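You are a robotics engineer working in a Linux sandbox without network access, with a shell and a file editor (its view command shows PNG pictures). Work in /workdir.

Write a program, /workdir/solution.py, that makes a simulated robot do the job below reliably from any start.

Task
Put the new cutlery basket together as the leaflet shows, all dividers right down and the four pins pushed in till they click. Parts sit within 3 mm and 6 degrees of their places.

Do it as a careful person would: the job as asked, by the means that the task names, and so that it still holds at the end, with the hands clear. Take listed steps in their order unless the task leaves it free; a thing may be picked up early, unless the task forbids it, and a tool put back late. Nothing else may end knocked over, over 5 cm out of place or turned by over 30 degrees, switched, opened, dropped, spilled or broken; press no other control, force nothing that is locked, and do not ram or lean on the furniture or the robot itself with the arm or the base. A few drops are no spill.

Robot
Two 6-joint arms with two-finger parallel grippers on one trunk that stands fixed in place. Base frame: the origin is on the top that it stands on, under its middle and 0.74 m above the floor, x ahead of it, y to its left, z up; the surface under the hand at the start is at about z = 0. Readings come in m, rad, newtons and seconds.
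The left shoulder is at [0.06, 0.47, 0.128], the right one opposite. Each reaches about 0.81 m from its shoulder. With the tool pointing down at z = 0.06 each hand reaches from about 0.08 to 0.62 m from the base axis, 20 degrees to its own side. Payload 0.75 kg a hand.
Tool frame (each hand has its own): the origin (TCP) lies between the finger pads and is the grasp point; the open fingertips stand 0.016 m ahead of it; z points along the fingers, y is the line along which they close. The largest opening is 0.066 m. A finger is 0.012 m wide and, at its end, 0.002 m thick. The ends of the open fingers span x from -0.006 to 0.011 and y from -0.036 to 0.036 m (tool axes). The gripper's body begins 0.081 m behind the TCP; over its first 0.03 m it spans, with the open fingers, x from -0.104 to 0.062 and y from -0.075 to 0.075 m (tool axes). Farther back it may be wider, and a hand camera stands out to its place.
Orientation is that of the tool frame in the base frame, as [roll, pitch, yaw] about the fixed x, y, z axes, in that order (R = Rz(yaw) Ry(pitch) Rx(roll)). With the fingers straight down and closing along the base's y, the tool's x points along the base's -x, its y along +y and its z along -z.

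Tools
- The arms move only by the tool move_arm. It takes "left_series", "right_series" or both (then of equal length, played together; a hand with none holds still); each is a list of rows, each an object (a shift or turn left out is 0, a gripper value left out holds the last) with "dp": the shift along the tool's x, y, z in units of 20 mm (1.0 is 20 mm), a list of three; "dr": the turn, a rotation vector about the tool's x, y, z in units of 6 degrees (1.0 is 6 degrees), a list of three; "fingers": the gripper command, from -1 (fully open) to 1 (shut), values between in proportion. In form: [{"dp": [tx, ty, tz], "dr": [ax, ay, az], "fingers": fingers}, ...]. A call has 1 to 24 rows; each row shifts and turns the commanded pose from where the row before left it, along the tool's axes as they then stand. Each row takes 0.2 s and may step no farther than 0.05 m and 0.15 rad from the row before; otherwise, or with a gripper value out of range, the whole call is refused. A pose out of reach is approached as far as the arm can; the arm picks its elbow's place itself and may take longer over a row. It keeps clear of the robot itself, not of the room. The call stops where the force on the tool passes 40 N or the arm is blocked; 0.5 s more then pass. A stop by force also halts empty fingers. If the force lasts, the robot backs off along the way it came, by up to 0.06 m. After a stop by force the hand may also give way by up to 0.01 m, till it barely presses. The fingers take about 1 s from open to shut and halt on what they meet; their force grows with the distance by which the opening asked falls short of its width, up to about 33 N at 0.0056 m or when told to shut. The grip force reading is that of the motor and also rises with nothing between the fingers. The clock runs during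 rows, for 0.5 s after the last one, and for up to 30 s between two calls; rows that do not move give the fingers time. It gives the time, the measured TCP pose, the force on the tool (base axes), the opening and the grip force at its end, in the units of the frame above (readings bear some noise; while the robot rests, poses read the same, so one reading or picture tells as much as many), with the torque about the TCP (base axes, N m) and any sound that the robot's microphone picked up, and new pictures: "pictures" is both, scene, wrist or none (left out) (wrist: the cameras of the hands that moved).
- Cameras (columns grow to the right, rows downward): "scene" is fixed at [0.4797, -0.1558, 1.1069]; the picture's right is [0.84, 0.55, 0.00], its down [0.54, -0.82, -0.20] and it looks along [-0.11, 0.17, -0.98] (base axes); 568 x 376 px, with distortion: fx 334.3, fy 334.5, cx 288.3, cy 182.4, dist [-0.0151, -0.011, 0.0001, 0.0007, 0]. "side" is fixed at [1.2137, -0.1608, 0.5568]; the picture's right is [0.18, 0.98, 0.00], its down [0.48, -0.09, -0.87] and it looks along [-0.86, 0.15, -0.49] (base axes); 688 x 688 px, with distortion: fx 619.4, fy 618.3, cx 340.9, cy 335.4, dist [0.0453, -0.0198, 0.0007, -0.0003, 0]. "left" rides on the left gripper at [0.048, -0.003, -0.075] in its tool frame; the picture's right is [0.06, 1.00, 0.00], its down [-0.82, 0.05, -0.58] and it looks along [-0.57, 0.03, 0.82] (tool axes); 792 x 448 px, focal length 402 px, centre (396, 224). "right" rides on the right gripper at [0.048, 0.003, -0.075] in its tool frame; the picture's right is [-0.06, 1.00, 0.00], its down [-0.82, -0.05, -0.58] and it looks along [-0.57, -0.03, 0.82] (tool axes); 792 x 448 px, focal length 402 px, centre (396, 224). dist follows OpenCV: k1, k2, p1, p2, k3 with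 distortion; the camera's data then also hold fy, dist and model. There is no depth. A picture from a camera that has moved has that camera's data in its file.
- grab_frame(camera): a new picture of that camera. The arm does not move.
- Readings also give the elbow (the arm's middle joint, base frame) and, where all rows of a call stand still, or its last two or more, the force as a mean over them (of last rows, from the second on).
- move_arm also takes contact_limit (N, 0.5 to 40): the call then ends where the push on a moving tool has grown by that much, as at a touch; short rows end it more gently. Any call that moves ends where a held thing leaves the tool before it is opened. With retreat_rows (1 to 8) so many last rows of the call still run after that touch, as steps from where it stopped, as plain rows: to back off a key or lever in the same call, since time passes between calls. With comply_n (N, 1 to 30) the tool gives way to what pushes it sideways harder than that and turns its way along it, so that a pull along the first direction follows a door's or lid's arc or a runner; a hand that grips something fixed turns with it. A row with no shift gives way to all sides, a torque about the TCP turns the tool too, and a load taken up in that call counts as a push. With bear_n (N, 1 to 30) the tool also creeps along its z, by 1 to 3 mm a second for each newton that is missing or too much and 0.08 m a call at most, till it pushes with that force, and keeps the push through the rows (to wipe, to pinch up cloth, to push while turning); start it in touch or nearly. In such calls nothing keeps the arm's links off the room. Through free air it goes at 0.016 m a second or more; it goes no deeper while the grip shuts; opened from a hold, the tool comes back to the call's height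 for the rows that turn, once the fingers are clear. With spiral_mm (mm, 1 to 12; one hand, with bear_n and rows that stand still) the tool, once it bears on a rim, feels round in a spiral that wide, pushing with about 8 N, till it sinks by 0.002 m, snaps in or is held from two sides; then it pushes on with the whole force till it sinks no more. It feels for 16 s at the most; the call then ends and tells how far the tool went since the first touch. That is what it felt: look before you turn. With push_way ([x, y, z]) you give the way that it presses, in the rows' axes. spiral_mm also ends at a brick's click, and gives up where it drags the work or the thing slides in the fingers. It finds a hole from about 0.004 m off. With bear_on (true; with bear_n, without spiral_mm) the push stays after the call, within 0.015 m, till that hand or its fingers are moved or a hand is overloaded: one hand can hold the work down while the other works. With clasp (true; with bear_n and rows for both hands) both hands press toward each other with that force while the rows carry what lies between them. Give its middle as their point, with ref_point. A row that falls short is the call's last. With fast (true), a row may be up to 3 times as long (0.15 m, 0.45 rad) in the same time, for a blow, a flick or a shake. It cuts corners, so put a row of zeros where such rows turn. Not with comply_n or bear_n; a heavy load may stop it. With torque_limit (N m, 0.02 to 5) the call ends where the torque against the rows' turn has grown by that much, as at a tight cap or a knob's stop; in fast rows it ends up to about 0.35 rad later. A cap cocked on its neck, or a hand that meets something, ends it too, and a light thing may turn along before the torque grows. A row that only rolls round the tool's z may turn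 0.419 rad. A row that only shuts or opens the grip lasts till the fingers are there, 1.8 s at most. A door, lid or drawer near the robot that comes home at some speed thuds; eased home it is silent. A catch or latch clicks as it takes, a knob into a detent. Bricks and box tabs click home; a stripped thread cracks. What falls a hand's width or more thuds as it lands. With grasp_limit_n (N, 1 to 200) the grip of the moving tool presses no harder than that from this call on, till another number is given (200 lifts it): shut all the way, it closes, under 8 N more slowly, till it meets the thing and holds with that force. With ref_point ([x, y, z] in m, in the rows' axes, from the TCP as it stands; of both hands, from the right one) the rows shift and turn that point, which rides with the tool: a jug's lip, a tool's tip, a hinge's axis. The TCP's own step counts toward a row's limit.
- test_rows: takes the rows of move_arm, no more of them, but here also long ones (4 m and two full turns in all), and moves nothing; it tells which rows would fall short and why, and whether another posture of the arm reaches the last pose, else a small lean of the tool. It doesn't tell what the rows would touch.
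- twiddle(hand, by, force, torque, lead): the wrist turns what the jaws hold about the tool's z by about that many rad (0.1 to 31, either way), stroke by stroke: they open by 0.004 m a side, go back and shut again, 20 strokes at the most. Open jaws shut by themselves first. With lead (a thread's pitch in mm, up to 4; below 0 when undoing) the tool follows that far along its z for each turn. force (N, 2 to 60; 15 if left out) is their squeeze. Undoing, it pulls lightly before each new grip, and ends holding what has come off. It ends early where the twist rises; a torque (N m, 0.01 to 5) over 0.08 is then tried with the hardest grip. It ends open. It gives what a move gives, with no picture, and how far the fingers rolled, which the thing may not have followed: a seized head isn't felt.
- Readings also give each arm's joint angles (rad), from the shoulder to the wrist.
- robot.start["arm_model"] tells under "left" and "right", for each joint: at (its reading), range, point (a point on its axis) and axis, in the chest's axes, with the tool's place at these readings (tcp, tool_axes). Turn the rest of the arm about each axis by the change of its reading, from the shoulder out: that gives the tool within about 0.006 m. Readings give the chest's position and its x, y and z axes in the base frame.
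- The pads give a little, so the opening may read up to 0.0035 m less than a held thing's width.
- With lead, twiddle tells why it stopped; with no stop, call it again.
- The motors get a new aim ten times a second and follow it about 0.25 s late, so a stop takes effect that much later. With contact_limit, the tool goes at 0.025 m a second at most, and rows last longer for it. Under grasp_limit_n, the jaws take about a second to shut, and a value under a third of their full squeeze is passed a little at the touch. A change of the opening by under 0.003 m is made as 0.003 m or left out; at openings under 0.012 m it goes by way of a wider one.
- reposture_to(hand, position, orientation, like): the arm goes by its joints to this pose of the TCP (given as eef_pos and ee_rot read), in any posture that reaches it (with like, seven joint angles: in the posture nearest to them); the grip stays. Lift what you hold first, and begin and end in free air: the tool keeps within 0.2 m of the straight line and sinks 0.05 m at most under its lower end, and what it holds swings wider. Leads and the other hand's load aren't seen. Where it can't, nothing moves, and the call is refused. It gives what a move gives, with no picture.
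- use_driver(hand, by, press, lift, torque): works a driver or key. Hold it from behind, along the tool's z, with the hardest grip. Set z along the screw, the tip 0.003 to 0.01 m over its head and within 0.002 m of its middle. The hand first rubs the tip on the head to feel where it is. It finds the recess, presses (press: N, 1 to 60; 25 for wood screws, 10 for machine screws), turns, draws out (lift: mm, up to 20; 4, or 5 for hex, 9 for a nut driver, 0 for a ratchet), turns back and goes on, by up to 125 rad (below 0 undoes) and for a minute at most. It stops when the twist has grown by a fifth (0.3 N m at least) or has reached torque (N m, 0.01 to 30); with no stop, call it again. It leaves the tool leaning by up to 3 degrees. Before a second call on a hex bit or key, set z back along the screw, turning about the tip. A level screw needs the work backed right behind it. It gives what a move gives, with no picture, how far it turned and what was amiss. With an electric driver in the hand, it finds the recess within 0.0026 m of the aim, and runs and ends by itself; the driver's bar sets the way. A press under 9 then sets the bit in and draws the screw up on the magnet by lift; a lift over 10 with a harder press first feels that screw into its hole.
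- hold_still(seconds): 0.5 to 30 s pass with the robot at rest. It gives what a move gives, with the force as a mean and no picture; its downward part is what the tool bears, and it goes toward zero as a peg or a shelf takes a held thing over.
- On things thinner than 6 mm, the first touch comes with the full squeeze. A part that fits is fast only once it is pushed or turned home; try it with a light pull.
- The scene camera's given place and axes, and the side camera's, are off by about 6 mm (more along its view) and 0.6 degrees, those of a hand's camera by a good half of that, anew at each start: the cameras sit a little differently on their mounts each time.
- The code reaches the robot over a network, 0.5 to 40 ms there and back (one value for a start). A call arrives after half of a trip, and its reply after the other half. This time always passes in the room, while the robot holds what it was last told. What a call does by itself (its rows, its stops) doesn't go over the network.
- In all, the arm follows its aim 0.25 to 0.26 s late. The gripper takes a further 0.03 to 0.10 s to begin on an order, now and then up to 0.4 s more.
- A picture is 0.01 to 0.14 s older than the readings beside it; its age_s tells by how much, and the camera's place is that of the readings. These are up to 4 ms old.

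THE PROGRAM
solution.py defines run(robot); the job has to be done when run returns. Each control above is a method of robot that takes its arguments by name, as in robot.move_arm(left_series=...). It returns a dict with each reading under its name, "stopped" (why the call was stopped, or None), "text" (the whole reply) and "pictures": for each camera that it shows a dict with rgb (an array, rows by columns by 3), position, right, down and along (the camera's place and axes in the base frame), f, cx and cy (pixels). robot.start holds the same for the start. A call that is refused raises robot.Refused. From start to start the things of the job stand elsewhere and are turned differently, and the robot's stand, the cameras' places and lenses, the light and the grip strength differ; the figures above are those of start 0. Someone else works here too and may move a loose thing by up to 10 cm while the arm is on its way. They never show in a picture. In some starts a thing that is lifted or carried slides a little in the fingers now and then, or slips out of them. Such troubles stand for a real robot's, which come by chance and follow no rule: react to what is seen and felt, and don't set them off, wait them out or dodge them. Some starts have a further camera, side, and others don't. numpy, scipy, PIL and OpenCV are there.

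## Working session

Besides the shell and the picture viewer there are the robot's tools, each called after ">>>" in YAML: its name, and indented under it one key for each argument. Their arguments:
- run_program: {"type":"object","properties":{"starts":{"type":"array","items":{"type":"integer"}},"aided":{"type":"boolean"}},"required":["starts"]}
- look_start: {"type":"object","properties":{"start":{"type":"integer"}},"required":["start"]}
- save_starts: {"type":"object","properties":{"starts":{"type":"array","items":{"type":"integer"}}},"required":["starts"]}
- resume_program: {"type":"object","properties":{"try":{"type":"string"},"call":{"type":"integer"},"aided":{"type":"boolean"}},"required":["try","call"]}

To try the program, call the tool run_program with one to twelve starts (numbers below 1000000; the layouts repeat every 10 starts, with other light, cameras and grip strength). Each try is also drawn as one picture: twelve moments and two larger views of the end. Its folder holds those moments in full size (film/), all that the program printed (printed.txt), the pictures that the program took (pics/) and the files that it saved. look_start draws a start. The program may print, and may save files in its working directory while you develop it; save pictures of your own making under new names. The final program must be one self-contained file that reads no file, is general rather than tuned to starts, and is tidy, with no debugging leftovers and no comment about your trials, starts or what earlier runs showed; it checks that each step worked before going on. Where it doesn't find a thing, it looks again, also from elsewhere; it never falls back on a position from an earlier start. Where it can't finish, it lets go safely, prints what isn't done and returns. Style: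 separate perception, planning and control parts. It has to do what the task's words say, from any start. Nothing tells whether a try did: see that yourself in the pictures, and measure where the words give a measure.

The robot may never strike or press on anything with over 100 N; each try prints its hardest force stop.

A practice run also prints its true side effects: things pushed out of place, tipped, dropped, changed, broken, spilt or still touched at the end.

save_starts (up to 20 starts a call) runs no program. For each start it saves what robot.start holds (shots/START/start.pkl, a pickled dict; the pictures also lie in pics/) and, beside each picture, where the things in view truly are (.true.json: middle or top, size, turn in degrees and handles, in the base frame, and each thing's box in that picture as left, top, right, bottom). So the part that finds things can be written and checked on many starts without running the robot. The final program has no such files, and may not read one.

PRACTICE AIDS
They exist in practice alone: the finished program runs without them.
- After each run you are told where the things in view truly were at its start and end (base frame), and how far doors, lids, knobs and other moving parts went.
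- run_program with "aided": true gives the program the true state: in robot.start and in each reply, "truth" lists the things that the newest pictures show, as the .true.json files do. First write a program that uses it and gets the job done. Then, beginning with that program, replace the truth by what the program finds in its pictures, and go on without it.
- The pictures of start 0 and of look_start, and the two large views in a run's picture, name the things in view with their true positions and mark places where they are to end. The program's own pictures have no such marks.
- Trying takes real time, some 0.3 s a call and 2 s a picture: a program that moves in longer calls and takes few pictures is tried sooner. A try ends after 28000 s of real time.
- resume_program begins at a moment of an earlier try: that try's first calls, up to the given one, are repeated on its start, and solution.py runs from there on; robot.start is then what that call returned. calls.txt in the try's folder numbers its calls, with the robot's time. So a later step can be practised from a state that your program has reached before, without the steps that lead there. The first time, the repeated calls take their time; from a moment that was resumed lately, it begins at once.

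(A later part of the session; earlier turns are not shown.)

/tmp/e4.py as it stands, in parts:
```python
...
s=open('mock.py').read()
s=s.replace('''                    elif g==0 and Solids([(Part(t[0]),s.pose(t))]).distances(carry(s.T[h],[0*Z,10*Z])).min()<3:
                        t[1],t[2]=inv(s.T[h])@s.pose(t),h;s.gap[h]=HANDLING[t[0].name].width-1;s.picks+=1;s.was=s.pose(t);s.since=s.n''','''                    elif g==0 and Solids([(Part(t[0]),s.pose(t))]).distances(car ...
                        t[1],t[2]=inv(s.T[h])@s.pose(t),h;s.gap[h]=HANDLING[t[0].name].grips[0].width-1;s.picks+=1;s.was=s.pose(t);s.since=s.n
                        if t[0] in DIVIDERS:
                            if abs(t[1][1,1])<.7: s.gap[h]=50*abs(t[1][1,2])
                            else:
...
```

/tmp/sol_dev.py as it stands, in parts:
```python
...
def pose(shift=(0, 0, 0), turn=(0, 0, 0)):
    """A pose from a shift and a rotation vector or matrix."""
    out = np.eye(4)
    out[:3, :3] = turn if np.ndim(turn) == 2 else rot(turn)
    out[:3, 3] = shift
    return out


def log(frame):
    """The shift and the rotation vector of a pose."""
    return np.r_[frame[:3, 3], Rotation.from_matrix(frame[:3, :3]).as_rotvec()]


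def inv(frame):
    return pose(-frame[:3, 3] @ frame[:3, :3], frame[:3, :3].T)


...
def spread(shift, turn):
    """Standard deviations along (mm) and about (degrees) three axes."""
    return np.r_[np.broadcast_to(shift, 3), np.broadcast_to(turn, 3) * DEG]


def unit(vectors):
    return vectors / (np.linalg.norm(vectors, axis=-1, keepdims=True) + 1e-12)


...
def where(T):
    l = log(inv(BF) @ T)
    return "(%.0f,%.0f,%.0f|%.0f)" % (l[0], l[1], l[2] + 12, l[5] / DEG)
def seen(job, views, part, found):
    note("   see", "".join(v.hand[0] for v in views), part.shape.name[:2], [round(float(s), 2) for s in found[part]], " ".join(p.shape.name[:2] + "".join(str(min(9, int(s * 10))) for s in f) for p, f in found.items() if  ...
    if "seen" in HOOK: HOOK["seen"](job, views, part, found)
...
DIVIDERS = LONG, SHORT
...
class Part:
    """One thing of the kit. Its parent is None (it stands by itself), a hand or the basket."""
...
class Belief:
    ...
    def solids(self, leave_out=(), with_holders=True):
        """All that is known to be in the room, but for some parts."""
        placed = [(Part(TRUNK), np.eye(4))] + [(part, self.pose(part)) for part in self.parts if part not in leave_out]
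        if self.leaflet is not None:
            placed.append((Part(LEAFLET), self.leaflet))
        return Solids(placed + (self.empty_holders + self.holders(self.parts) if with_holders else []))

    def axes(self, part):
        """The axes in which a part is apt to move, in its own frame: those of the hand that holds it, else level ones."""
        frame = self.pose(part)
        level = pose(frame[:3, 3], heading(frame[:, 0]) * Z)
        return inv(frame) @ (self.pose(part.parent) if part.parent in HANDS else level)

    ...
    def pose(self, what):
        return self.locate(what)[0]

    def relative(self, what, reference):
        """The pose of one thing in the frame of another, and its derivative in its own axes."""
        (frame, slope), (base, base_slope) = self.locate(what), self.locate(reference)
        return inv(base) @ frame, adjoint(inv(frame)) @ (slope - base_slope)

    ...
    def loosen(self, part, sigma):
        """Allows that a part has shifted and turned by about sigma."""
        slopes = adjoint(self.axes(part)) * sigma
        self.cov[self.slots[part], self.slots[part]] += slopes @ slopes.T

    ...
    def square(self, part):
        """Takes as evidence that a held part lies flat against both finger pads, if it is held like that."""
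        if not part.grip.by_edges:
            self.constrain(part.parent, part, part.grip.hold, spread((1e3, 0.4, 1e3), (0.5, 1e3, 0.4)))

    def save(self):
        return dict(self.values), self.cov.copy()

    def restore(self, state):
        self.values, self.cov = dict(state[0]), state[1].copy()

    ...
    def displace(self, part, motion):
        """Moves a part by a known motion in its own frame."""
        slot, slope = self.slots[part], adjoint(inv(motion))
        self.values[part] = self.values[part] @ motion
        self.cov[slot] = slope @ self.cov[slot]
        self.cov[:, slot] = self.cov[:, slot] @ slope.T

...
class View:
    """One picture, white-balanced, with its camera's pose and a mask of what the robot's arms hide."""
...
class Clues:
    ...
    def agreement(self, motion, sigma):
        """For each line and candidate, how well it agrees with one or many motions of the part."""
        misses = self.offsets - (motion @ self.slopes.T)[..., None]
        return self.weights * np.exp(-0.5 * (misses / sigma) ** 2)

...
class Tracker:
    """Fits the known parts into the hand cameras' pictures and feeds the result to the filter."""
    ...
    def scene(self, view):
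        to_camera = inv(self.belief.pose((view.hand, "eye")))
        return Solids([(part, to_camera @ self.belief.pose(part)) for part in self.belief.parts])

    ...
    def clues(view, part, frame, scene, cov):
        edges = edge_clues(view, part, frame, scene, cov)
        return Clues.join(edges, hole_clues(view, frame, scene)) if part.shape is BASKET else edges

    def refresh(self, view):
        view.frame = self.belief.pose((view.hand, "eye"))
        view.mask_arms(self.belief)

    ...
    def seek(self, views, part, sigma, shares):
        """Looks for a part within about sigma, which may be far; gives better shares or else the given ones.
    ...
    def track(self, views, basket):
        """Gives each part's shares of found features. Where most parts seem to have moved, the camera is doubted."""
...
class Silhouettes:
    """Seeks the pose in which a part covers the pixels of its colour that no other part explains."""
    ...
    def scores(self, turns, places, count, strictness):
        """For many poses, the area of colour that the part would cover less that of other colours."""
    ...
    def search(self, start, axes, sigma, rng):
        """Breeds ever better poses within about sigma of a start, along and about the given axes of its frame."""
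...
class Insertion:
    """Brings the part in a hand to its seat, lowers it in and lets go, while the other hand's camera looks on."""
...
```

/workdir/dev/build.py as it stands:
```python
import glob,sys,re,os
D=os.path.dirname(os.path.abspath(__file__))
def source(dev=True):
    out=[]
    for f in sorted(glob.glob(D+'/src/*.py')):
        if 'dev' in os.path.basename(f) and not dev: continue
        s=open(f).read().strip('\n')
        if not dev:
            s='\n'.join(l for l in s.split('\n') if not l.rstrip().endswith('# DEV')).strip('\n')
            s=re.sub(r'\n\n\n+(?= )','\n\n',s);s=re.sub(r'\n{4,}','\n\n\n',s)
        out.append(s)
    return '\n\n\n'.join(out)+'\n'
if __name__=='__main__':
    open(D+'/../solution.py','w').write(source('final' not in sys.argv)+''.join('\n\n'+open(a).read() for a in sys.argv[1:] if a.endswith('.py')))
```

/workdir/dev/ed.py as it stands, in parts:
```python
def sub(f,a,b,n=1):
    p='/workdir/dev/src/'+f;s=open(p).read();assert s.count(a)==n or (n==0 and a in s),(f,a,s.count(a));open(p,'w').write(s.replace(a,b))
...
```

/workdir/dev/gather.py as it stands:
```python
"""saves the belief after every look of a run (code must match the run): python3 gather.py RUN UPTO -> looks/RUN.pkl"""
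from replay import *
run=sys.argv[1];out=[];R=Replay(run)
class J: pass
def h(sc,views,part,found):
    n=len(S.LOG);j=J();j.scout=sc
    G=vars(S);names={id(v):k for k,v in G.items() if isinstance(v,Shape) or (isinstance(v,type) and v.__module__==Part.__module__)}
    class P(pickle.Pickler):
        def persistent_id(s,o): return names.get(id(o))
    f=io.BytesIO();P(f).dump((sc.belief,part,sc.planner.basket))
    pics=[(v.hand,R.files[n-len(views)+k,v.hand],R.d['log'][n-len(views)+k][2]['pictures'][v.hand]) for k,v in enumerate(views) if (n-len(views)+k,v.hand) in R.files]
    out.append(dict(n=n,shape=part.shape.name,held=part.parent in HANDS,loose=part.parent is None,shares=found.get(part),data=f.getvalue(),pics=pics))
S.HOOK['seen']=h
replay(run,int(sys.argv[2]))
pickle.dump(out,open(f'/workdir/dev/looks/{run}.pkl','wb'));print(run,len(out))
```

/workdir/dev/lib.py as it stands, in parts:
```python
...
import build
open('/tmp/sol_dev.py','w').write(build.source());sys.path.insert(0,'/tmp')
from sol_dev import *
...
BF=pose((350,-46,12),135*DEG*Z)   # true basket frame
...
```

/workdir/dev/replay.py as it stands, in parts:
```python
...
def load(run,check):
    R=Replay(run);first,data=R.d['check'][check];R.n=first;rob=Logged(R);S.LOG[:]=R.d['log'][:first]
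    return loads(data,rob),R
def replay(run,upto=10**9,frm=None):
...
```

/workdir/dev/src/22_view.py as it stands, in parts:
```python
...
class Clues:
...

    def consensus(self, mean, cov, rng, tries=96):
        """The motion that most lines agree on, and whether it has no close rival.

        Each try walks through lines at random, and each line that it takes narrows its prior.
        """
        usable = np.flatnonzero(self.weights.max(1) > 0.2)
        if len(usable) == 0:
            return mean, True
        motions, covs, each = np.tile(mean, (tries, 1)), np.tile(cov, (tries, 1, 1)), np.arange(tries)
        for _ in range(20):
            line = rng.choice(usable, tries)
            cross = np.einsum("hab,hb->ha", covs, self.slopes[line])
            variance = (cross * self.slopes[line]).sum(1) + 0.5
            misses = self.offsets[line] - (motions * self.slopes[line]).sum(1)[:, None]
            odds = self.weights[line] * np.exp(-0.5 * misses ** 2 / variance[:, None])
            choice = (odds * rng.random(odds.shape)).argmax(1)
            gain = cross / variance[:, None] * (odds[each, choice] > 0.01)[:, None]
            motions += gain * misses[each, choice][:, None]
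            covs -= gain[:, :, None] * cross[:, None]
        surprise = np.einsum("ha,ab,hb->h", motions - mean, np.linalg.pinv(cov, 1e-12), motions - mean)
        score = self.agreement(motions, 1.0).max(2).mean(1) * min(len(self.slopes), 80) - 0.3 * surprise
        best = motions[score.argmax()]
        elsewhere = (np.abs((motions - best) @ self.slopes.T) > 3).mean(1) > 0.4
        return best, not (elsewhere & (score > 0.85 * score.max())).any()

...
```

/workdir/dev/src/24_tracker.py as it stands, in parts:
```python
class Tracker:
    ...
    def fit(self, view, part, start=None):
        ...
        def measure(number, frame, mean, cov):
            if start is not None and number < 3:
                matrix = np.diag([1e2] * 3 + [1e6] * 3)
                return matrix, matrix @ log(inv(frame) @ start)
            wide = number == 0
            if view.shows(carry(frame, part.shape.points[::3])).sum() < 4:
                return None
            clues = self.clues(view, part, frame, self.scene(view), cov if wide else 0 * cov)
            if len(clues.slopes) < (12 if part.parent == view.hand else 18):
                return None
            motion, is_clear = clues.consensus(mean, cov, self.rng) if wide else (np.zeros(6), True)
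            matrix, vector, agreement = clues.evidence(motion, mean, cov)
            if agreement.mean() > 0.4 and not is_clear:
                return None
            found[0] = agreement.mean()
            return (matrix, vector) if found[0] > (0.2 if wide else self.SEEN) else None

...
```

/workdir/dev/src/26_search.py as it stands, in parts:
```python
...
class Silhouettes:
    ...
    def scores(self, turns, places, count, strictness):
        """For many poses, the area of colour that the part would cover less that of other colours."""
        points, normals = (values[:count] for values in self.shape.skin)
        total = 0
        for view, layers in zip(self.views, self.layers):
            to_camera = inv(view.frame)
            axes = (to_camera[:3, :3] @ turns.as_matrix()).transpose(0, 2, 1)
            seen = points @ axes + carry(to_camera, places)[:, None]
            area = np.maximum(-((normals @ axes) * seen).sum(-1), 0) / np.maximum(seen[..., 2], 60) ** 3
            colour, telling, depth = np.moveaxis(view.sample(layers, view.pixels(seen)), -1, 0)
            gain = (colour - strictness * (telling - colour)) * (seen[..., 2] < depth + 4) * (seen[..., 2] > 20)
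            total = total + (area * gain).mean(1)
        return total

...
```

View /tmp/m.png

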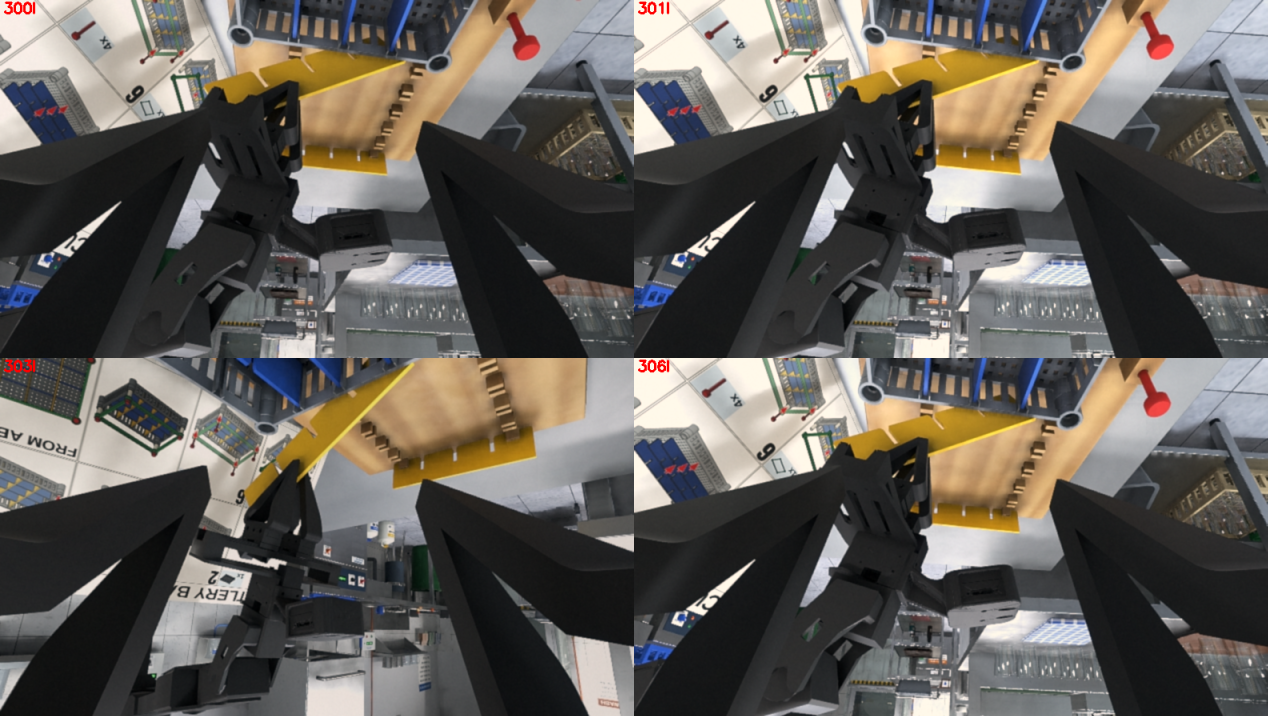

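```bash
cd /workdir; awk '$1>=327 && $1<=470' runs/020_start110/notes.txt | cut -c1-150 | grep -v "settle\|  move\|watch\|CHECK\|lowered" | head -60; grep -n TROUBLE runs/020_start110/notes.txt | cut -c1-140 | tail -n 7
```

```text
327 basket 0.81
327 leaflet 1.18 [1.1, 0.43]
330 lock [-177, -207, -208]
334 lock [-131, -182, -187]
335 lock [-188, -189, -190]
335 TROUBLE the left camera does not make out the basket 
341    camera doubted left 0.49
341    see l ba [0.73] lo8 lo8 lo8 sh8 sh0 ri0 pi0 pi0
346    camera doubted left 0.37
346    camera doubted right 0.39
346    refit pin [ 2.5 -2.9  0.  -0.2 -0.3  0. ]
346    seek short divider [-4.6  1.3 -7.3 -0.9 23.5  2.3] [0.9 1.8] [8.9 1.1]
346    see lr sh [0.89, 0.11] ba66 lo6 lo8 lo47 sh9 sh0 ri0 pi00 pi00 pi7
346    off [-3.3 23.  83.7 -6.5 19.4  2.9] 0.6 hold [ 23.1 -20.    7.9  -0.6 -19.3   6.9]
351    camera doubted left 0.44
351    refit pin [ -1.8 -13.6  -0.8  -0.2  -0.1   0.4]
351    see lr sh [0.83] ba67 lo8 lo8 lo88 sh9 sh0 pi00 pi0 pi7 pi8
351    off [ 1.7  0.8 64.2  1.2 -1.1 -0.4] 0.5 hold [ 23.2 -20.4   7.7  -0.7 -19.5   6.6]
354    entered -11.2
356    camera doubted left 0.46
356    see lr sh [0.9] ba66 lo88 lo8 lo76 sh8 sh0 pi00 pi0 pi7 pi8
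356    off [-0.3 -1.5 43.4 -0.7  1.5 -0.2] 0.5 hold [ 23.5 -20.5   7.3  -0.8 -19.7   6.5]
357 !! ['the right forearm leant on something, up to 5 N']
361    camera doubted left 0.45
361    see lr sh [0.88] ba76 lo9 lo9 lo98 sh9 sh0 pi00 pi0 pi07 pi8
361    off [-2.6  1.2 64.2  0.   0.   0. ] 0.7 hold [ 23.  -20.6   8.   -0.7 -19.3   6.4]
371    camera doubted left 0.45
371    see lr sh [0.89] ba77 lo9 lo9 lo98 sh9 sh0 pi00 pi0 pi08 pi8
371    off [ 0.6  0.8 63.4 -0.5 -0.6 -0.2] 0.5 hold [ 23.  -20.6   8.   -0.7 -19.2   6.3]
372    entered -8.5
374    camera doubted left 0.45
374    see lr sh [0.89] ba76 lo98 lo9 lo97 sh9 sh0 pi00 pi0 pi08 pi9
374    off [-0.2  0.  46.4 -1.3  0.9 -0.4] 0.7 hold [ 22.9 -20.7   8.1  -0.8 -19.2   6.2]
378 !! ['the right forearm leant on something, up to 15 N']
379 !! ['the right forearm leant on something, up to 16 N']
379 TROUBLE the right arm brushed against something 
388    camera doubted left 0.48
388    see lr sh [0.87] ba6 lo8 lo8 lo98 sh8 sh0 pi00 pi0 pi09 pi98
388    off [-1.1 -2.9 77.1 -0.1  1.2 -0.2] 0.7 hold [-0.1 -0.   0.2  0.1 -1.3 -0. ]
393    see lr sh [0.92] ba67 lo9 lo8 lo97 sh9 sh0 pi00 pi0 pi99 pi99
393    off [-0.4  0.2 61.9 -0.2 -0.9 -0. ] 0.5 hold [-0.4 -0.1 -0.4 -0.  -1.4 -0.1]
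394    entered -10.6
396    see lr sh [0.94] ba66 lo88 lo8 lo97 sh9 sh0 pi00 pi0 pi98 pi99
396    off [-0.8 -0.4 45.2 -1.1  0.6  0.2] 0.7 hold [-0.6 -0.1 -0.4 -0.1 -1.2  0. ]
399 !! ['the right forearm leant on something, up to 10 N']
400 !! ['the right forearm leant on something, up to 10 N']
401 !! ['the right forearm leant on something, up to 13 N']
401 TROUBLE the right arm brushed against something 
402 !! ['the right forearm leant on something, up to 4 N']
404 !! ['the right forearm leant on something, up to 8 N']
405 !! ['the right forearm leant on something, up to 4 N']
408    seek short divider [-61.9  63.2   0.4  -0.8  -0.6  -3.8] [0.] [7.8]
408    see r sh [0.78] 
411    see l sh [0.97] ba8 lo8 lo8 lo8 sh5 pi0 pi0 pi9
411 short divider right (-338,37,37|-94) -> [0. 0.] tilt 1 False
414    see r sh [0.86] 
418    see r sh [0.66] 
419   gripped 3.1 [ 2.7 -4.8  0.8  0.5  0.2  0.3]
427    see lr sh [0.84, 0.97] ba77 lo88 lo98 lo64 sh8 ri0 pi0 pi0 pi9 pi9 sh8
427    off [-3.3  6.  74.9  0.1  3.2  0.4] 0.4 hold [ 2.6  0.2  0.6  0.1 -2.4  0. ]
331:335 TROUBLE the left camera does not make out the basket 
377:379 TROUBLE the right arm brushed against something 
398:401 TROUBLE the right arm brushed against something 
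462:466 TROUBLE a post is not where it was 
491:493 TROUBLE a post is not where it was 
694:724 TROUBLE the left arm does not reach far enough 
847:920 TROUBLE the left arm does not reach far enough 
```

```bash
cd /workdir; grep -n "TROUBLE\|traced\|examined\|handover\| add .*\(post\|pin\)\|lying" runs/020_start113/notes.txt | cut -c1-150 | awk -F: '{ $1=""; print }' | awk '$1>30' | head -30; cat /tmp/g1.txt /tmp/g2.txt | tail -n 8 | cut -c1-100
```

```text
 67 TROUBLE the right arm was stopped  stopped in row 6 (right hand)  the held thing left the tool; the commanded pose is now the measured one 
 85  traced (-202,-2,28|33) [ 60.1  -0.5 -79.9]
 102 TROUBLE a long divider is not where it was 
 120  traced (-198,-24,37|-90) [ -0.4  -0.4 100. ]
 139   examined True [ 3.7 -0.   1.7 -0.1  0.8  0.1]
 315 TROUBLE the post in the fingers is not to be seen 
 491 TROUBLE the left arm was stopped  stopped in row 9 (left hand)  the held thing left the tool; the commanded pose is now the measured one 
 509  traced (286,-30,23|-89) [ -0.3   0.  100. ]
 524 TROUBLE the left arm was stopped  stopped in row 6 (left hand)  the held thing left the tool; the commanded pose is now the measured one 
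 542  traced (284,-29,22|92) [ -0.3   0.  100. ]
Trouble: the right arm was stopped: stopped in row 7 (right hand): the held thing left the tool; the
Trouble: the fingers missed a short divider.
Trouble: the right arm was stopped: stopped in row 8 (right hand): the force on the tool passed its 
Trouble: there is no clear way for the right arm.
Trouble: the left camera does not make out the basket.
020_start110 53
```

```bash
cd /workdir; for i in $(seq 56); do pgrep -f gather.py >/dev/null || break; sleep 10; done; ls -la dev/looks; pgrep -fa gather.py | cut -c80-
```

```text
total 81420
drwxr-xr-x 2 agent agent     4096 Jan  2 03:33 .
drwxr-xr-x 5 agent agent     4096 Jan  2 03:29 ..
-rw-r--r-- 1 agent agent 19186777 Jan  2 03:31 020_start105.pkl
-rw-r--r-- 1 agent agent 10689973 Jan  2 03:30 020_start110.pkl
-rw-r--r-- 1 agent agent 13819310 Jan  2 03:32 020_start111.pkl
-rw-r--r-- 1 agent agent 16095884 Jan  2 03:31 020_start113.pkl
-rw-r--r-- 1 agent agent 12273092 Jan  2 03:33 020_start115.pkl
-rw-r--r-- 1 agent agent 11292350 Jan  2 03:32 020_start117.pkl
```

```bash
cd /workdir/dev; cat > looks.py <<'E'
"""offline access to gathered looks"""
from lib import *
import io,glob
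S=sol_dev
def looks(runs='*'):
    for f in sorted(glob.glob(f'/workdir/dev/looks/*{runs}*.pkl')):
        for L in pickle.load(open(f,'rb')):
            L['run']=os.path.basename(f)[-7:-4];yield L
def opened(L):
    class U(pickle.Unpickler):
        def persistent_load(s,n): return getattr(S,n)
    b,part,basket=U(io.BytesIO(L['data'])).load()
    tr=Tracker(b);views=[]
    for hand,file,p in L['pics']:
        v=View(dict(p,rgb=cv2.imread(file)[...,::-1].copy()),hand);tr.refresh(v);views.append(v)
    return b,tr,part,basket,views
E
cat > t_dir.py <<'E'
from looks import *
import scipy.linalg as sl
def dirs(tr,v,part,T=None):
    b=tr.belief;T=b.relative(part,(v.hand,'eye'))[0]
    c=tr.clues(v,part,T,tr.scene(v),np.zeros((6,6)))
    if len(c.slopes)<12: return None
    a=c.agreement(np.zeros(6),1.2).max(1);s=c.slopes[:,:3];w=s[:,0]**2
    u=unit(s);w=u[:,0]**2
    return a.mean(),(a*w).sum()/w.sum(),w.sum()
rows=[]
for L in looks():
    if 'divider' not in L['shape'] or not L['pics']: continue
    b,tr,part,basket,views=opened(L)
    for v in views:
        r=dirs(tr,v,part)
        if r is None: continue
        st=b.save();b.displace(part,pose(12*X));r2=dirs(tr,v,part);b.restore(st)
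        rows.append((L['run'],L['n'],'own' if part.parent==v.hand else 'obs' if L['held'] else 'loose' if L['loose'] else 'in',*r,*(r2 or (np.nan,)*3)))
pickle.dump(rows,open('/tmp/dirs.pkl','wb'))
for kind in ('own','obs','loose','in'):
    R=np.array([r[3:] for r in rows if r[2]==kind and r[0] not in('105','110')],float)
    print(kind,len(R));print(np.nanpercentile(R,[2,10,50,90,98],axis=0))
print([(r[1],r[2],round(r[3],2),round(r[4],2)) for r in rows if r[0]=='105' and r[2]=='obs'][:30])
E
LOUD= python3 t_dir.py 2>&1 | tail -n 30 | sed 's/np.float64//g'
```

```text
own 85
[[0.47 0.   0.   0.02 0.   0.  ]
 [0.56 0.01 0.   0.23 0.   0.03]
 [0.71 0.51 0.09 0.58 0.02 2.57]
 [0.91 0.84 1.8  0.74 0.63 3.88]
 [0.95 0.96 4.11 0.92 0.89 4.4 ]]
obs 85
[[  0.78   0.71  12.43   0.37   0.    19.88]
 [  0.82   0.77  37.28   0.44   0.01  37.35]
 [  0.89   0.86  77.22   0.56   0.04  81.32]
 [  0.94   0.93  97.26   0.67   0.09  94.76]
 [  0.95   0.95 101.97   0.7    0.12 102.4 ]]
loose 68
[[ 0.04  0.    0.14  0.05  0.    0.13]
 [ 0.22  0.05  0.22  0.24  0.    0.23]
 [ 0.84  0.35  3.09  0.75  0.01  5.17]
 [ 0.94  0.9  42.87  0.88  0.09 41.38]
 [ 0.97  0.98 87.51  0.91  0.14 80.07]]
in 60
[[ 0.71  0.06  0.    0.3   0.    0.  ]
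 [ 0.8   0.2   0.    0.48  0.    0.  ]
 [ 0.91  0.8   3.8   0.81  0.04  5.92]
 [ 0.97  0.98 45.35  0.93  0.93 50.98]
 [ 0.99  0.99 55.63  0.95  0.99 58.23]]
[(68, 'obs', (0.78), (0.18)), (79, 'obs', (0.73), (0.09)), (89, 'obs', (0.72), (0.08)), (93, 'obs', (0.73), (0.13)), (96, 'obs', (0.71), (0.19)), (101, 'obs', (0.7), (0.12)), (104, 'obs', (0.73), (0.14)), (107, 'obs', (0.77), (0.11)), (111, 'obs', (0.76), (0.13)), (114, 'obs', (0.73), (0.12)), (117, 'obs', (0.74), (0.08)), (122, 'obs', (0.73), (0.1)), (125, 'obs', (0.73), (0.1)), (128, 'obs', (0.74), (0.17)), (136, 'obs', (0.68), (0.09)), (139, 'obs', (0.75), (0.12)), (142, 'obs', (0.8), (0.14)), (153, 'obs', (0.69), (0.12)), (156, 'obs', (0.78), (0.08)), (159, 'obs', (0.75), (0.12)), (169, 'obs', (0.93), (0.84)), (174, 'obs', (0.91), (0.84)), (179, 'obs', (0.91), (0.79)), (201, 'obs', (0.83), (0.89)), (204, 'obs', (0.92), (0.87)), (207, 'obs', (0.9), (0.85)), (234, 'obs', (0.82), (0.81)), (239, 'obs', (0.87), (0.84)), (242, 'obs', (0.84), (0.71)), (266, 'obs', (0.91), (0.87))]
```

```bash
cd /workdir/dev; python3 - <<'E'
from ed import *
sub('22_view','''    def consensus(self, mean''','''    def lengthwise(self, agreement):
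        """The mean agreement of the lines that tell a shift along the part's x, or 1 if there are too few."""
        weights = unit(self.slopes[:, :3])[:, 0] ** 2
        return weights @ agreement / weights.sum() if weights.sum() > 15 else 1

    def consensus(self, mean''')
sub('24_tracker','''            found[0] = agreement.mean()
''','''            found[0] = min(agreement.mean(), 1.15 * clues.lengthwise(agreement) if part.shape in DIVIDERS else 1)
''')
E
cat ed.py; cat > t_seek.py <<'E'
"""perturbs held dividers and counts how often a look finds them again"""
from looks import *
os.environ['LOUD']=''
def run(every=3,seed=0,off=0,shape='divider'):
    rng=np.random.default_rng(seed);res=[];t=time.time()
    for i,L in enumerate(l for l in looks() if shape in l['shape'] and l['held'] and len(l['pics'])==2 and not (l['run']=='110' and l['n']>290)):
        if i%every!=off: continue
        b,tr,part,basket,views=opened(L)
        ref=b.relative(part,basket)[0];ax=b.axes(part)
        d=rng.uniform(-1,1,6)*spread((20,0,20),(0,12,0))
        if L['run']=='105' and L['n']<165: d*=0
        b.displace(part,ax@pose(d[:3],d[3:])@inv(ax))
        b.loosen(part,Insertion.CARRIED);b.square(part)
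        found=tr.track(views,basket);f=found[part];f0=list(f)
        if min(f,default=0)<=Tracker.SURE: f=tr.seek(views,part,spread((20,.5,20),(1,15,1)),f)
        e=log(inv(ref)@b.relative(part,basket)[0])/spread(1,1)
        res.append((L['run'],L['n'],e,f0,f,d/spread(1,1)))
    ok=[np.abs(r[2][:3]).max()<2 and abs(r[2][4])<1.5 for r in res if not(r[0]=='105' and r[1]<165)]
    print('ok',sum(ok),'of',len(ok),'| 105:',[(round(r[2][0]),round(float(min(r[4],default=0)),1)) for r in res if r[0]=='105' and r[1]<165],'%.0fs'%(time.time()-t))
    return res
if __name__=='__main__':
    res=run(3,0,int(sys.argv[1]))
    for r in res:
        if np.abs(r[2][:3]).max()>2 and not(r[0]=='105' and r[1]<165): print(r[0],r[1],r[2][[0,2,4]],np.array(r[3]),np.array(r[4]),r[5][[0,2,4]])
E
python3 t_seek.py 0 2>&1 | tail -n 12
```

```text
def sub(f,a,b,n=1):
    p='/workdir/dev/src/'+f;s=open(p).read();assert s.count(a)==n or (n==0 and a in s),(f,a,s.count(a));open(p,'w').write(s.replace(a,b))
def between(f,a,z,b):
    """replace from a up to (not including) z"""
    p='/workdir/dev/src/'+f;s=open(p).read();assert s.count(a)==1,(f,a,s.count(a));i=s.index(a);j=s.index(z,i+1) if z else len(s);open(p,'w').write(s[:i]+b+s[j:])
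113 182 [-0.27 -3.58 -0.33] [0.6] [0.6] [6.95 8.44 0.18]
113 220 [14.63  0.3   0.07] [0.56 0.66] [0.56 0.66] [-16.29 -12.11  -0.27]
113 249 [-28.83   0.97  -1.99] [0.4  0.96] [0.95] [-12.68  12.04   7.52]
113 277 [-3.39 17.91 -1.11] [0.18 0.74] [0.18 0.74] [  6.2  -17.39  -2.84]
115 117 [-18.49   0.18  -0.25] [0.23 0.62] [0.73 0.68] [ 8.34 11.97  7.12]
115 189 [-14.52   4.97   0.78] [0.5  0.57] [0.5  0.57] [  9.78 -14.44   7.71]
115 230 [-27.9   -0.07  -0.41] [0.11 0.34] [0.89] [13.75 19.19  0.09]
115 278 [-11.6   -0.68  -0.16] [0.62 0.35] [0.62 0.35] [16.55 14.55 -4.95]
117 98 [-14.48   0.1   -0.07] [0.46] [0.62 0.8 ] [ -3.05 -15.09   4.42]
117 204 [-8.85  0.    0.05] [0.54 0.45] [0.54 0.45] [10.12  3.54  5.43]
117 236 [10.81 -2.72  3.87] [0.44 0.87] [0.44 0.87] [-12.38   2.58   9.57]
117 271 [-9.13 15.85 -3.3 ] [0.41] [0.41] [  7.85 -12.98  -3.29]Traceback (most recent call last):
  File "<stdin>", line 2, in <module>
  File "/workdir/dev/ed.py", line 2, in sub
    p='/workdir/dev/src/'+f;s=open(p).read();assert s.count(a)==n or (n==0 and a in s),(f,a,s.count(a));open(p,'w').write(s.replace(a,b))
                              ~~~~^^^
FileNotFoundError: [Errno 2] No such file or directory: '/workdir/dev/src/22_view'
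```

```bash
cd /workdir/dev; python3 t_seek.py 0 2>&1 | head -n 1; python3 - <<'E'
from ed import *
sub('22_view.py','''    def consensus(self, mean''','''    def lengthwise(self, agreement):
        """The mean agreement of the lines that tell a shift along the part's x, or 1 if there are too few."""
        weights = unit(self.slopes[:, :3])[:, 0] ** 2
        return weights @ agreement / weights.sum() if weights.sum() > 15 else 1

    def consensus(self, mean''')
sub('24_tracker.py','''            found[0] = agreement.mean()
''','''            found[0] = min(agreement.mean(), 1.15 * clues.lengthwise(agreement) if part.shape in DIVIDERS else 1)
''')
E
python3 t_seek.py 0 2>&1 | head -n 1
python3 - <<'E'
from ed import *
sub('26_search.py','''            area = np.maximum(-((normals @ axes) * seen).sum(-1), 0) / np.maximum(seen[..., 2], 60) ** 3
''','''            usual = np.median(np.linalg.norm(seen[:, 0], axis=1))
            area = np.maximum(-((normals @ axes) * seen).sum(-1), 0) * usual ** 2 / np.maximum(seen[..., 2], 0.7 * usual) ** 3
''')
E
python3 t_seek.py 0 2>&1 | head -n 12
```

```text
ok 15 of 48 | 105: [(0, 0.8), (3, 0.6), (5, 0.7), (4, 0.6), (3, 0.6), (8, 0.7), (8, 0.7)] 94s
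ok 16 of 48 | 105: [(0, 0.2), (4, 0.1), (0, 0.2), (0, 0.2), (0, 0.1), (8, 0.7), (8, 0.7)] 99s
ok 36 of 48 | 105: [(19, 0.8), (17, 0.8), (13, 0.9), (14, 0.8), (11, 0.9), (8, 0.7), (8, 0.7)] 97s
105 277 [ 1.99 18.63 -4.84] [0.38] [0.38] [ -3.82 -16.37  -4.83]
105 345 [34.8  -0.5  -1.58] [0.02] [0.83 0.94] [-2.38 -0.    2.89]
105 358 [33.61  2.03 -1.29] [0.1  0.41] [0.83] [17.96 10.31  0.7 ]
105 375 [34.49  4.79 -4.98] [0.02] [0.87 0.48] [-3.41  8.45 -9.24]
105 388 [29.55  2.06 -2.33] [0.27] [0.86 0.53] [ 17.1  -19.41  11.55]
105 405 [21.71  0.78 -0.21] [0.88 0.5 ] [0.88 0.5 ] [-14.05  15.6   -0.48]
105 414 [19.92  0.56  3.99] [0.47] [0.82 0.49] [12.08 -9.35 -1.37]
105 424 [19.27 -0.71  3.05] [0.87] [0.87] [-18.38   4.57   5.26]
105 439 [19.11  5.24 -4.59] [0.1  0.47] [0.78 0.66] [10.32 17.16  8.19]
105 452 [19.17  5.21 -3.42] [0.19] [0.83 0.79] [-6.23 18.64 -5.79]
111 41 [15.33 -5.85  0.81] [0.01 0.43] [0.06 0.8 ] [17.75 14.59 -2.86]
```

```bash
cd /workdir; awk '$1>=296 && $1<=330' runs/020_start113/notes.txt | cut -c1-150 | grep -v "settle\|lowered" | head -30; echo; awk '$1>=85 && $1<=120' runs/020_start113/notes.txt | cut -c1-150 | grep -v "settle\|  move\|watch\|CHECK\|lowered" | head -24
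```

```text
296    see r po [0.8] ri8 po8 po7
298   gripped 16.5 [-0.5 -1.   1.   0.4  0.5  0.2]
299 CHECKPOINT 299 699s
299   move right 24 (-141,106,140|-22)
301   watch left 2.1
301   move left 29 (44,-71,277|54)
305    see lr po [0.92] ba69 lo7 sh98 sh9 lo98
305    off [ 0.7 -1.6 37.5 -0.2 -0.3 -0.2] 0.9 hold [ 0.5  0.   1.7 -0.  -0.   0. ]
310    see lr po [0.96] ba68 lo7 sh98 sh9 lo98
310    off [ 0.6  0.5 16.2  0.  -0.9  0.5] 0.7 hold [ 0.4  0.   1.2 -0.  -0.3 -0. ]
311    entered -7.2
313    see lr po [0.0, 0.0] ba68 sh99 lo98
313   watch left 2.6
315    see lr po [0.0, 0.0] ba67 sh99 lo98
315 TROUBLE the post in the fingers is not to be seen 
316   move left 18 (270,-165,358|-23)
317   move left 14 (358,-372,358|-21)
319 CHECKPOINT 319 744s
319   move right 1 (-141,106,139|-23)
320   watch left 2.1
320   move left 29 (45,-71,277|54)
324    see lr po [0.86] ba69 lo7 sh98 sh9 lo98
324    off [ 0.5  0.6 35.4  0.  -0.9  0.8] 0.9 hold [ 0.1  0.   0.6 -0.   0.7  0. ]

85    seek long divider [ -75.3  -83.6  -11.8   70.7 -144.3  -50.9] [] [6.4]
85    seek long divider [ -72.8  -83.9  -12.8  -13.6   43.2 -120.3] [] [2.4 6.3]
85  traced (-202,-2,28|33) [ 60.1  -0.5 -79.9]
85 long divider right (-202,-2,28|33) -> [0. 0.] tilt 22 (4, 40, array([-20.,  -0., -19.,   0.,   0., 180.]))
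88    seek long divider [ 57.6  25.2 -31.3  -3.8  -2.8   4.5] [1.5] []
88    seek long divider [ 57.6  25.2 -31.3 176.    6.9   4.3] [1.5] []
88    see r lo [0.15] ba9 lo7 pi9
90    seek long divider [ 16.2  34.  -47.8  19.  -14.5   5.3] [0.7] [5.]
90    seek long divider [  15.5   33.8  -47.5 -159.8   -7.7  -18. ] [0.7] [6.4]
90    see r lo [0.64] ba9 lo9
91 long divider right (-205,18,85|86) -> [ 0.  51.5] tilt 23 (4, 26, array([ 20.,   0.,  19.,   0., 180.,   0.]))
94    seek long divider [33.2  4.5 30.7  7.3 25.6  5. ] [4.5] [2.6]
94    seek long divider [  33.2    4.5   30.7 -168.3   -7.5   38.3] [4.5] [3.]
94    see r lo [0.45] ba9 lo9 lo8 sh6 sh8 ri9 pi9 pi2
96    seek long divider [ 42.7 -17.2  -6.   18.5 -14.1   4.8] [0.6] [3.8]
96    seek long divider [  42.7  -17.2   -6.  -160.2   -6.8  -20.1] [0.6] [4.4]
96    see r lo [0.06] ba8 lo8 sh9 sh8 sh4
98    seek long divider [ 15.2 -16.9  45.4  11.3  -6.3  -5.3] [1.7] [1.9]
98    seek long divider [  15.2  -16.9   45.4 -168.3    7.9   -9.3] [1.7] [0.6]
98    see r lo [0.17] ba8 lo7 lo8 sh9 sh8 sh9 pi9
100    seek long divider [ 6.7  0.6 34.7 10.1 18.   0.4] [3.2] [4.6]
100    seek long divider [   6.7    0.6   34.7 -167.8   -0.6   26.7] [3.2] [4.8]
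100    see r lo [0.32] ba8 lo9 ri8 pi1 po9 po9
102    seek long divider [  6.7 -29.6 -15.5 -11.9 -24.4  -8. ] [1.1] [1.9]
```

```bash
cd /workdir/dev; sed -i "s/and not (l\['run'\]=='110' and l\['n'\]>290))/and not (l['run']=='110' and l['n']>290 or l['run']=='105' and l['n']>340))/" t_seek.py; (python3 t_seek.py 1 > /tmp/s1.txt 2>&1 &) ; python3 t_seek.py 2 2>&1 | head -n 9; sleep 3; head -n 9 /tmp/s1.txt
```

```text
ok 36 of 39 | 105: [(19, 0.9), (16, 0.9), (14, 0.9), (13, 0.8), (11, 0.8), (9, 0.9)] 83s
105 339 [33.82  1.21 -0.25] [] [0.89 0.18] [-12.02  -5.4    3.1 ]
111 322 [ 1.04 -6.34  5.13] [0.12] [0.74] [-19.6  -16.85  -5.43]
ok 36 of 38 | 105: [(18, 0.8), (16, 0.9), (14, 0.9), (12, 0.9), (10, 0.9), (8, 0.9), (7, 0.7)] 78s
111 285 [-2.21 19.33 -2.03] [0.24 0.49] [0.24 0.49] [ -3.74 -18.28  -2.03]
115 95 [-19.43   0.07  -1.84] [0.87] [0.87] [19.13 -7.21  4.14]
```

```bash
cd /workdir/dev; sed -i "s#glob.glob(D+'/src/\*.py')#glob.glob(D+'/'+os.environ.get('SRC','src')+'/*.py')#" build.py; sed -i "s#open('/tmp/sol_dev.py','w').write(build.source());sys.path.insert(0,'/tmp')#_d='/tmp/sd%d'%os.getpid();os.makedirs(_d,exist_ok=True);open(_d+'/sol_dev.py','w').write(build.source());sys.path.insert(0,_d);sys.dont_write_bytecode=True#" lib.py; ls old; mkdir -p traces; cat > gather2.py <<'E'
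"""saves the inputs of every seek for a fallen part: SRC=old/src_020 python3 gather2.py RUN FROM UPTO"""
from replay import *
run=sys.argv[1];out=[];orig=Tracker.seek
def seek(tr,views,part,sigma,shares):
    if part.is_astray:
        G=vars(S);names={id(v):k for k,v in G.items() if isinstance(v,Shape) or (isinstance(v,type) and v.__module__==Part.__module__)}
        class P(pickle.Pickler):
            def persistent_id(s,o): return names.get(id(o))
        f=io.BytesIO()
        for v in views: v.rgb=v.rgb.astype(np.float16)
        P(f).dump((tr.belief,part,views,sigma,shares))
        for v,r in zip(views,keep(views)): v.rgb=r
        out.append(dict(run=run,n=len(S.LOG),shape=part.shape.name,wide=len(views)==3,data=f.getvalue()))
    return orig(tr,views,part,sigma,shares)
def wrap(tr,views,part,sigma,shares):
    global keep
    rgbs=[v.rgb for v in views];keep=lambda _:rgbs
    return seek(tr,views,part,sigma,shares)
Tracker.seek=wrap
replay(run,int(sys.argv[3]),int(sys.argv[2]))
pickle.dump(out,open(f'/workdir/dev/traces/{run}_{sys.argv[2]}.pkl','wb'));print(run,[(o['n'],o['wide']) for o in out])
E
grep CHECKPOINT ../runs/020_start113/notes.txt | awk '$1>60 && $1<130 || $1>485 && $1<545 {printf $3" "}'; ls ../runs | tail -n 16 | tr '\n' ' '; grep -h "traced\|CHECKPOINT" ../runs/01[89]_*/notes.txt | head -n 14 | cut -c1-60
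```

```text
src_016
src_017
src_020
76 85 91 109 120 499 509 532 542 017_start105 017_start106 017_start108 017_start109 018_start103 019_start104 020_start105 020_start106 020_start110 020_start111 020_start113 020_start115 020_start116 020_start117 020_start118 999_mock 0 CHECKPOINT 78 138s
9  traced (-10,-26,37|0) [ 1.  74.9 66.3]
12 CHECKPOINT 90 169s
23 CHECKPOINT 101 193s
49 CHECKPOINT 127 259s
65 CHECKPOINT 143 295s
90 CHECKPOINT 168 365s
104 CHECKPOINT 182 387s
129 CHECKPOINT 207 448s
141 CHECKPOINT 219 472s
165 CHECKPOINT 243 521s
174 CHECKPOINT 252 538s
0 CHECKPOINT 219 379s
8  traced (-247,-36,29|69) [100.    0.5  -0. ]
```

```bash
cd /workdir/dev; export LOUD= SRC=old/src_020; (python3 gather2.py 020_start113 76 122; python3 gather2.py 020_start113 499 512; python3 gather2.py 020_start113 532 545) 2>&1 | grep -v ^Trouble | cut -c1-200 & (python3 gather2.py 020_start110 228 292; python3 gather2.py 018_start103 78 30; python3 gather2.py 019_start104 219 30) 2>&1 | grep -v ^Trouble | cut -c1-200; wait
```

```text
020_start113 [(85, True), (88, False), (90, False), (94, False), (96, False), (98, False), (100, False), (102, False), (119, True), (120, False)]
020_start113 [(509, True)]
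020_start113 [(542, True)]
020_start110 [(236, True), (239, False), (241, False), (276, False), (279, False)]
018_start103 [(9, True), (16, False), (27, False)]
019_start104 [(8, True), (11, False), (27, False)]
```

```bash
cd /workdir/dev; cat > t_trace.py <<'E'
from lib import *
import io,glob
S=sol_dev;os.environ['LOUD']=''
def traces(wide=None):
    for f in sorted(glob.glob('/workdir/dev/traces/*.pkl')):
        for o in pickle.load(open(f,'rb')):
            if wide is not None and o['wide']!=wide: continue
            class U(pickle.Unpickler):
                def persistent_load(s,n): return getattr(S,n)
            b,part,views,sigma,shares=U(io.BytesIO(o['data'])).load()
            for v in views: v.rgb=v.rgb.astype(np.float32)
            yield o['run'][-3:]+'@%d'%o['n'],b,part,views,sigma,shares
def txt(T): return where(T)+str(np.round((inv(BF)@T)[:3,2]*10).astype(int)).replace(' ','')
if __name__=='__main__':
  for name,b,part,views,sigma,shares in traces(True):
    sil=Silhouettes(views,part.shape,b.solids([part]));R=[];t=time.time()
    for seed in range(6):
        T=sil.search(b.pose(part),b.axes(part),sigma,np.random.default_rng(seed))
        R.append((sil.scores(Rotation.from_matrix(T[None,:3,:3]),T[None,:3,3],2000,1)[0],T))
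    R.sort(key=first,reverse=True)
    print(name,part.shape.name[:5],'%.0fs'%(time.time()-t),[round(float(s/R[0][0]),2) for s,_ in R],txt(R[0][1]),txt(R[1][1]),txt(R[-1][1]))
E
python3 t_trace.py
```

```text
103@9 long  8s [1.0, 1.0, 1.0, 0.99, 0.99, 0.98] (-9,-26,34|0)[0-8-6] (-9,-26,34|0)[0-8-6] (-22,-26,34|-0)[0-8-6]
104@8 short 8s [1.0, 1.0, 1.0, 1.0, 1.0, 1.0] (-245,-35,30|69)[1000] (-246,-35,30|70)[1000] (-246,-35,30|70)[1000]
110@236 short 8s [1.0, 1.0, 0.84, 0.82, 0.56, 0.54] (-361,-24,40|-90)[0010] (-362,-24,40|-90)[0010] (-382,-23,34|-95)[-707]
113@509 rim 9s [1.0, 1.0, 1.0, 1.0, 0.99, 0.98] (285,-31,23|91)[0010] (285,-31,23|91)[0010] (285,-30,23|-88)[0010]
113@542 rim 8s [1.0, 1.0, 1.0, 1.0, 1.0, 0.98] (283,-30,22|92)[0010] (283,-29,22|92)[0010] (283,-30,22|-88)[0010]
113@85 long  8s [1.0, 0.8, 0.8, 0.8, 0.8, 0.8] (-194,-25,41|2)[00-10] (-199,-21,38|0)[00-10] (-200,-27,33|4)[00-10]
113@119 long  8s [1.0, 1.0, 1.0, 0.99, 0.97, 0.59] (-197,-24,37|-1)[00-10] (-198,-24,37|-1)[00-10] (-196,-48,39|61)[100-3]
```

```bash
cd /workdir; awk '$1>=436' runs/020_start105/notes.txt | cut -c1-170 | grep -v "settle\|lowered\|CHECK\|see " | head -34; echo;  awk '$1>=286 && $1<=330' runs/020_start116/notes.txt | cut -c1-150 | grep -v "settle\|lowered\|CHECK" | head -26
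```

```text
436    seek short divider [ 1.7 -0.7  3.8 -2.3 -9.1  0.5] [6.4] [7.4]
436    off [ 4.4  0.7 64.2  0.1 -4.6  0. ] 4.6 hold [-22.9  -0.    9.2   0.2  27.4  -0.1]
439    seek short divider [-0.9 -1.1  7.7 -1.4 -1.9 -0.1] [6.5] []
439    off [ 2.2 -1.8 62.5  0.3 -3.1  0.4] 4.5 hold [-23.   -0.    9.1   0.2  29.2  -0.1]
439   watch left 2.3
439   move left 4 (183,-69,282|62)
442    seek short divider [-5.1  0.8 17.2 -1.8  2.6 -0.3] [6.5] [4.9 7.1]
442    off [ 2.9 -2.2 62.7  0.4 -4.1  0.3] 4.5 hold [-22.9   0.    9.3   0.3  30.2  -0.1]
448    seek short divider [-4.7  0.4 12.8 -1.6  3.1 -0.8] [6.7] [4.4]
448    off [ 2.  -1.4 62.1  0.2 -1.9 -0. ] 4.5 hold [-22.9   0.    9.3   0.3  30.9  -0.2]
450    entered -8.3
452    seek short divider [-0.3 -0.3 12.5 -1.3  1.8  0.7] [4.2 7.6] [4.4]
452    off [-0.4 -1.4 46.6  0.2  1.1 -0. ] 4.7 hold [-23.    0.1   9.1   0.3  30.4  -0.2]
456   watch left 2.0
458    seek short divider [ 1.1 -0.8 18.  -1.6  0.8 -0.9] [4.7 7.4] [4.4]
458    off [ 1.6  0.5 67.1  0.  -4.1 -0.4] 4.9 hold [-23.    0.    9.2   0.3  33.4  -0.4]
458 TROUBLE a short divider does not go in 
459   move left 10 (276,-99,358|23)
460   move left 18 (358,-372,358|-21)
462   move right 2 (-70,-3,141|-14)
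463   watch left 1.2
463   move left 28 (136,-2,343|42)
467    seek short divider [-0.2 -0.6  4.5 -2.4 -3.2  0.4] [4.5 5.6] [4.4 8.4]
467    off [ 0.3 -0.1 85.5 -2.4 -6.1  0.4] 4.3 hold [-2.2  0.1  4.4 -2.4  5.8 -0.2]
468 !! ['the right upper arm leant on something, up to 24 N']
468 TROUBLE the right arm brushed against something 
468   move left 10 (298,-33,358|23)
469 !! ['the right upper arm leant on something, up to 24 N']
469   move left 22 (358,-372,358|-21)
470 !! ['the right upper arm leant on something, up to 24 N']
470 TROUBLE the right arm does not reach far enough 
470   move left 1 (358,-372,358|-21)
471 !! ['the right upper arm leant on something, up to 24 N']
472 !! ['the right upper arm leant on something, up to 24 N']

290    see lr sh [0.99, 0.82] ba66 lo87 lo86 lo78 sh91 sh97 pi89 pi99 pi99 pi9
290   seated [ 1.7  0.6  0.8 -0.1 -0.   0. ]
290 post right (340,20,36|-135) -> [-135.  105.] tilt 50 False
290   move right 25 (304,41,91|-16)
294    refit post [-0.3  0.5 -0.7 -0.2 -0.3  1.3]
294    see r po [0.79] ri8 po6
302    see r po [0.59] ri6 po7
308   gripped 14.4 [ 0.4 -0.6  0.2 -0.9 -1.7 -0.6]
309 TROUBLE there is no clear way for the right arm 
310   move left 9 (313,-6,358|22)
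311   move left 24 (358,-372,358|-21)
314   move right 52 (-130,108,140|71)
318    see r po [0.91] 
318    off [-1.2  0.1 36.9  0.4 -0.3 -0.2] 2.1 hold [ 0.3  0.1  3.2 -0.2  0.5  0.2]
322    see r po [0.89] 
322    off [-0.7  0.2 15.8  0.9  0.2 -0.2] 2.1 hold [ 0.4  0.1  3.2 -0.2  0.8  0.1]
323    see r po [0.9] 
323    off [-0.8  0.1 15.8  1.   0.3 -0.2] 2.0 hold [ 0.3  0.1  3.3 -0.1  0.7  0.1]
324    entered -6.9
325    see r po [0.0] ba4
326    see r po [0.0] ba1
326 TROUBLE the post in the fingers is not to be seen 
327   move left 1 (357,-370,358|-21)
329   watch right 3.0
329   move right 30 (-95,106,300|-6)
```

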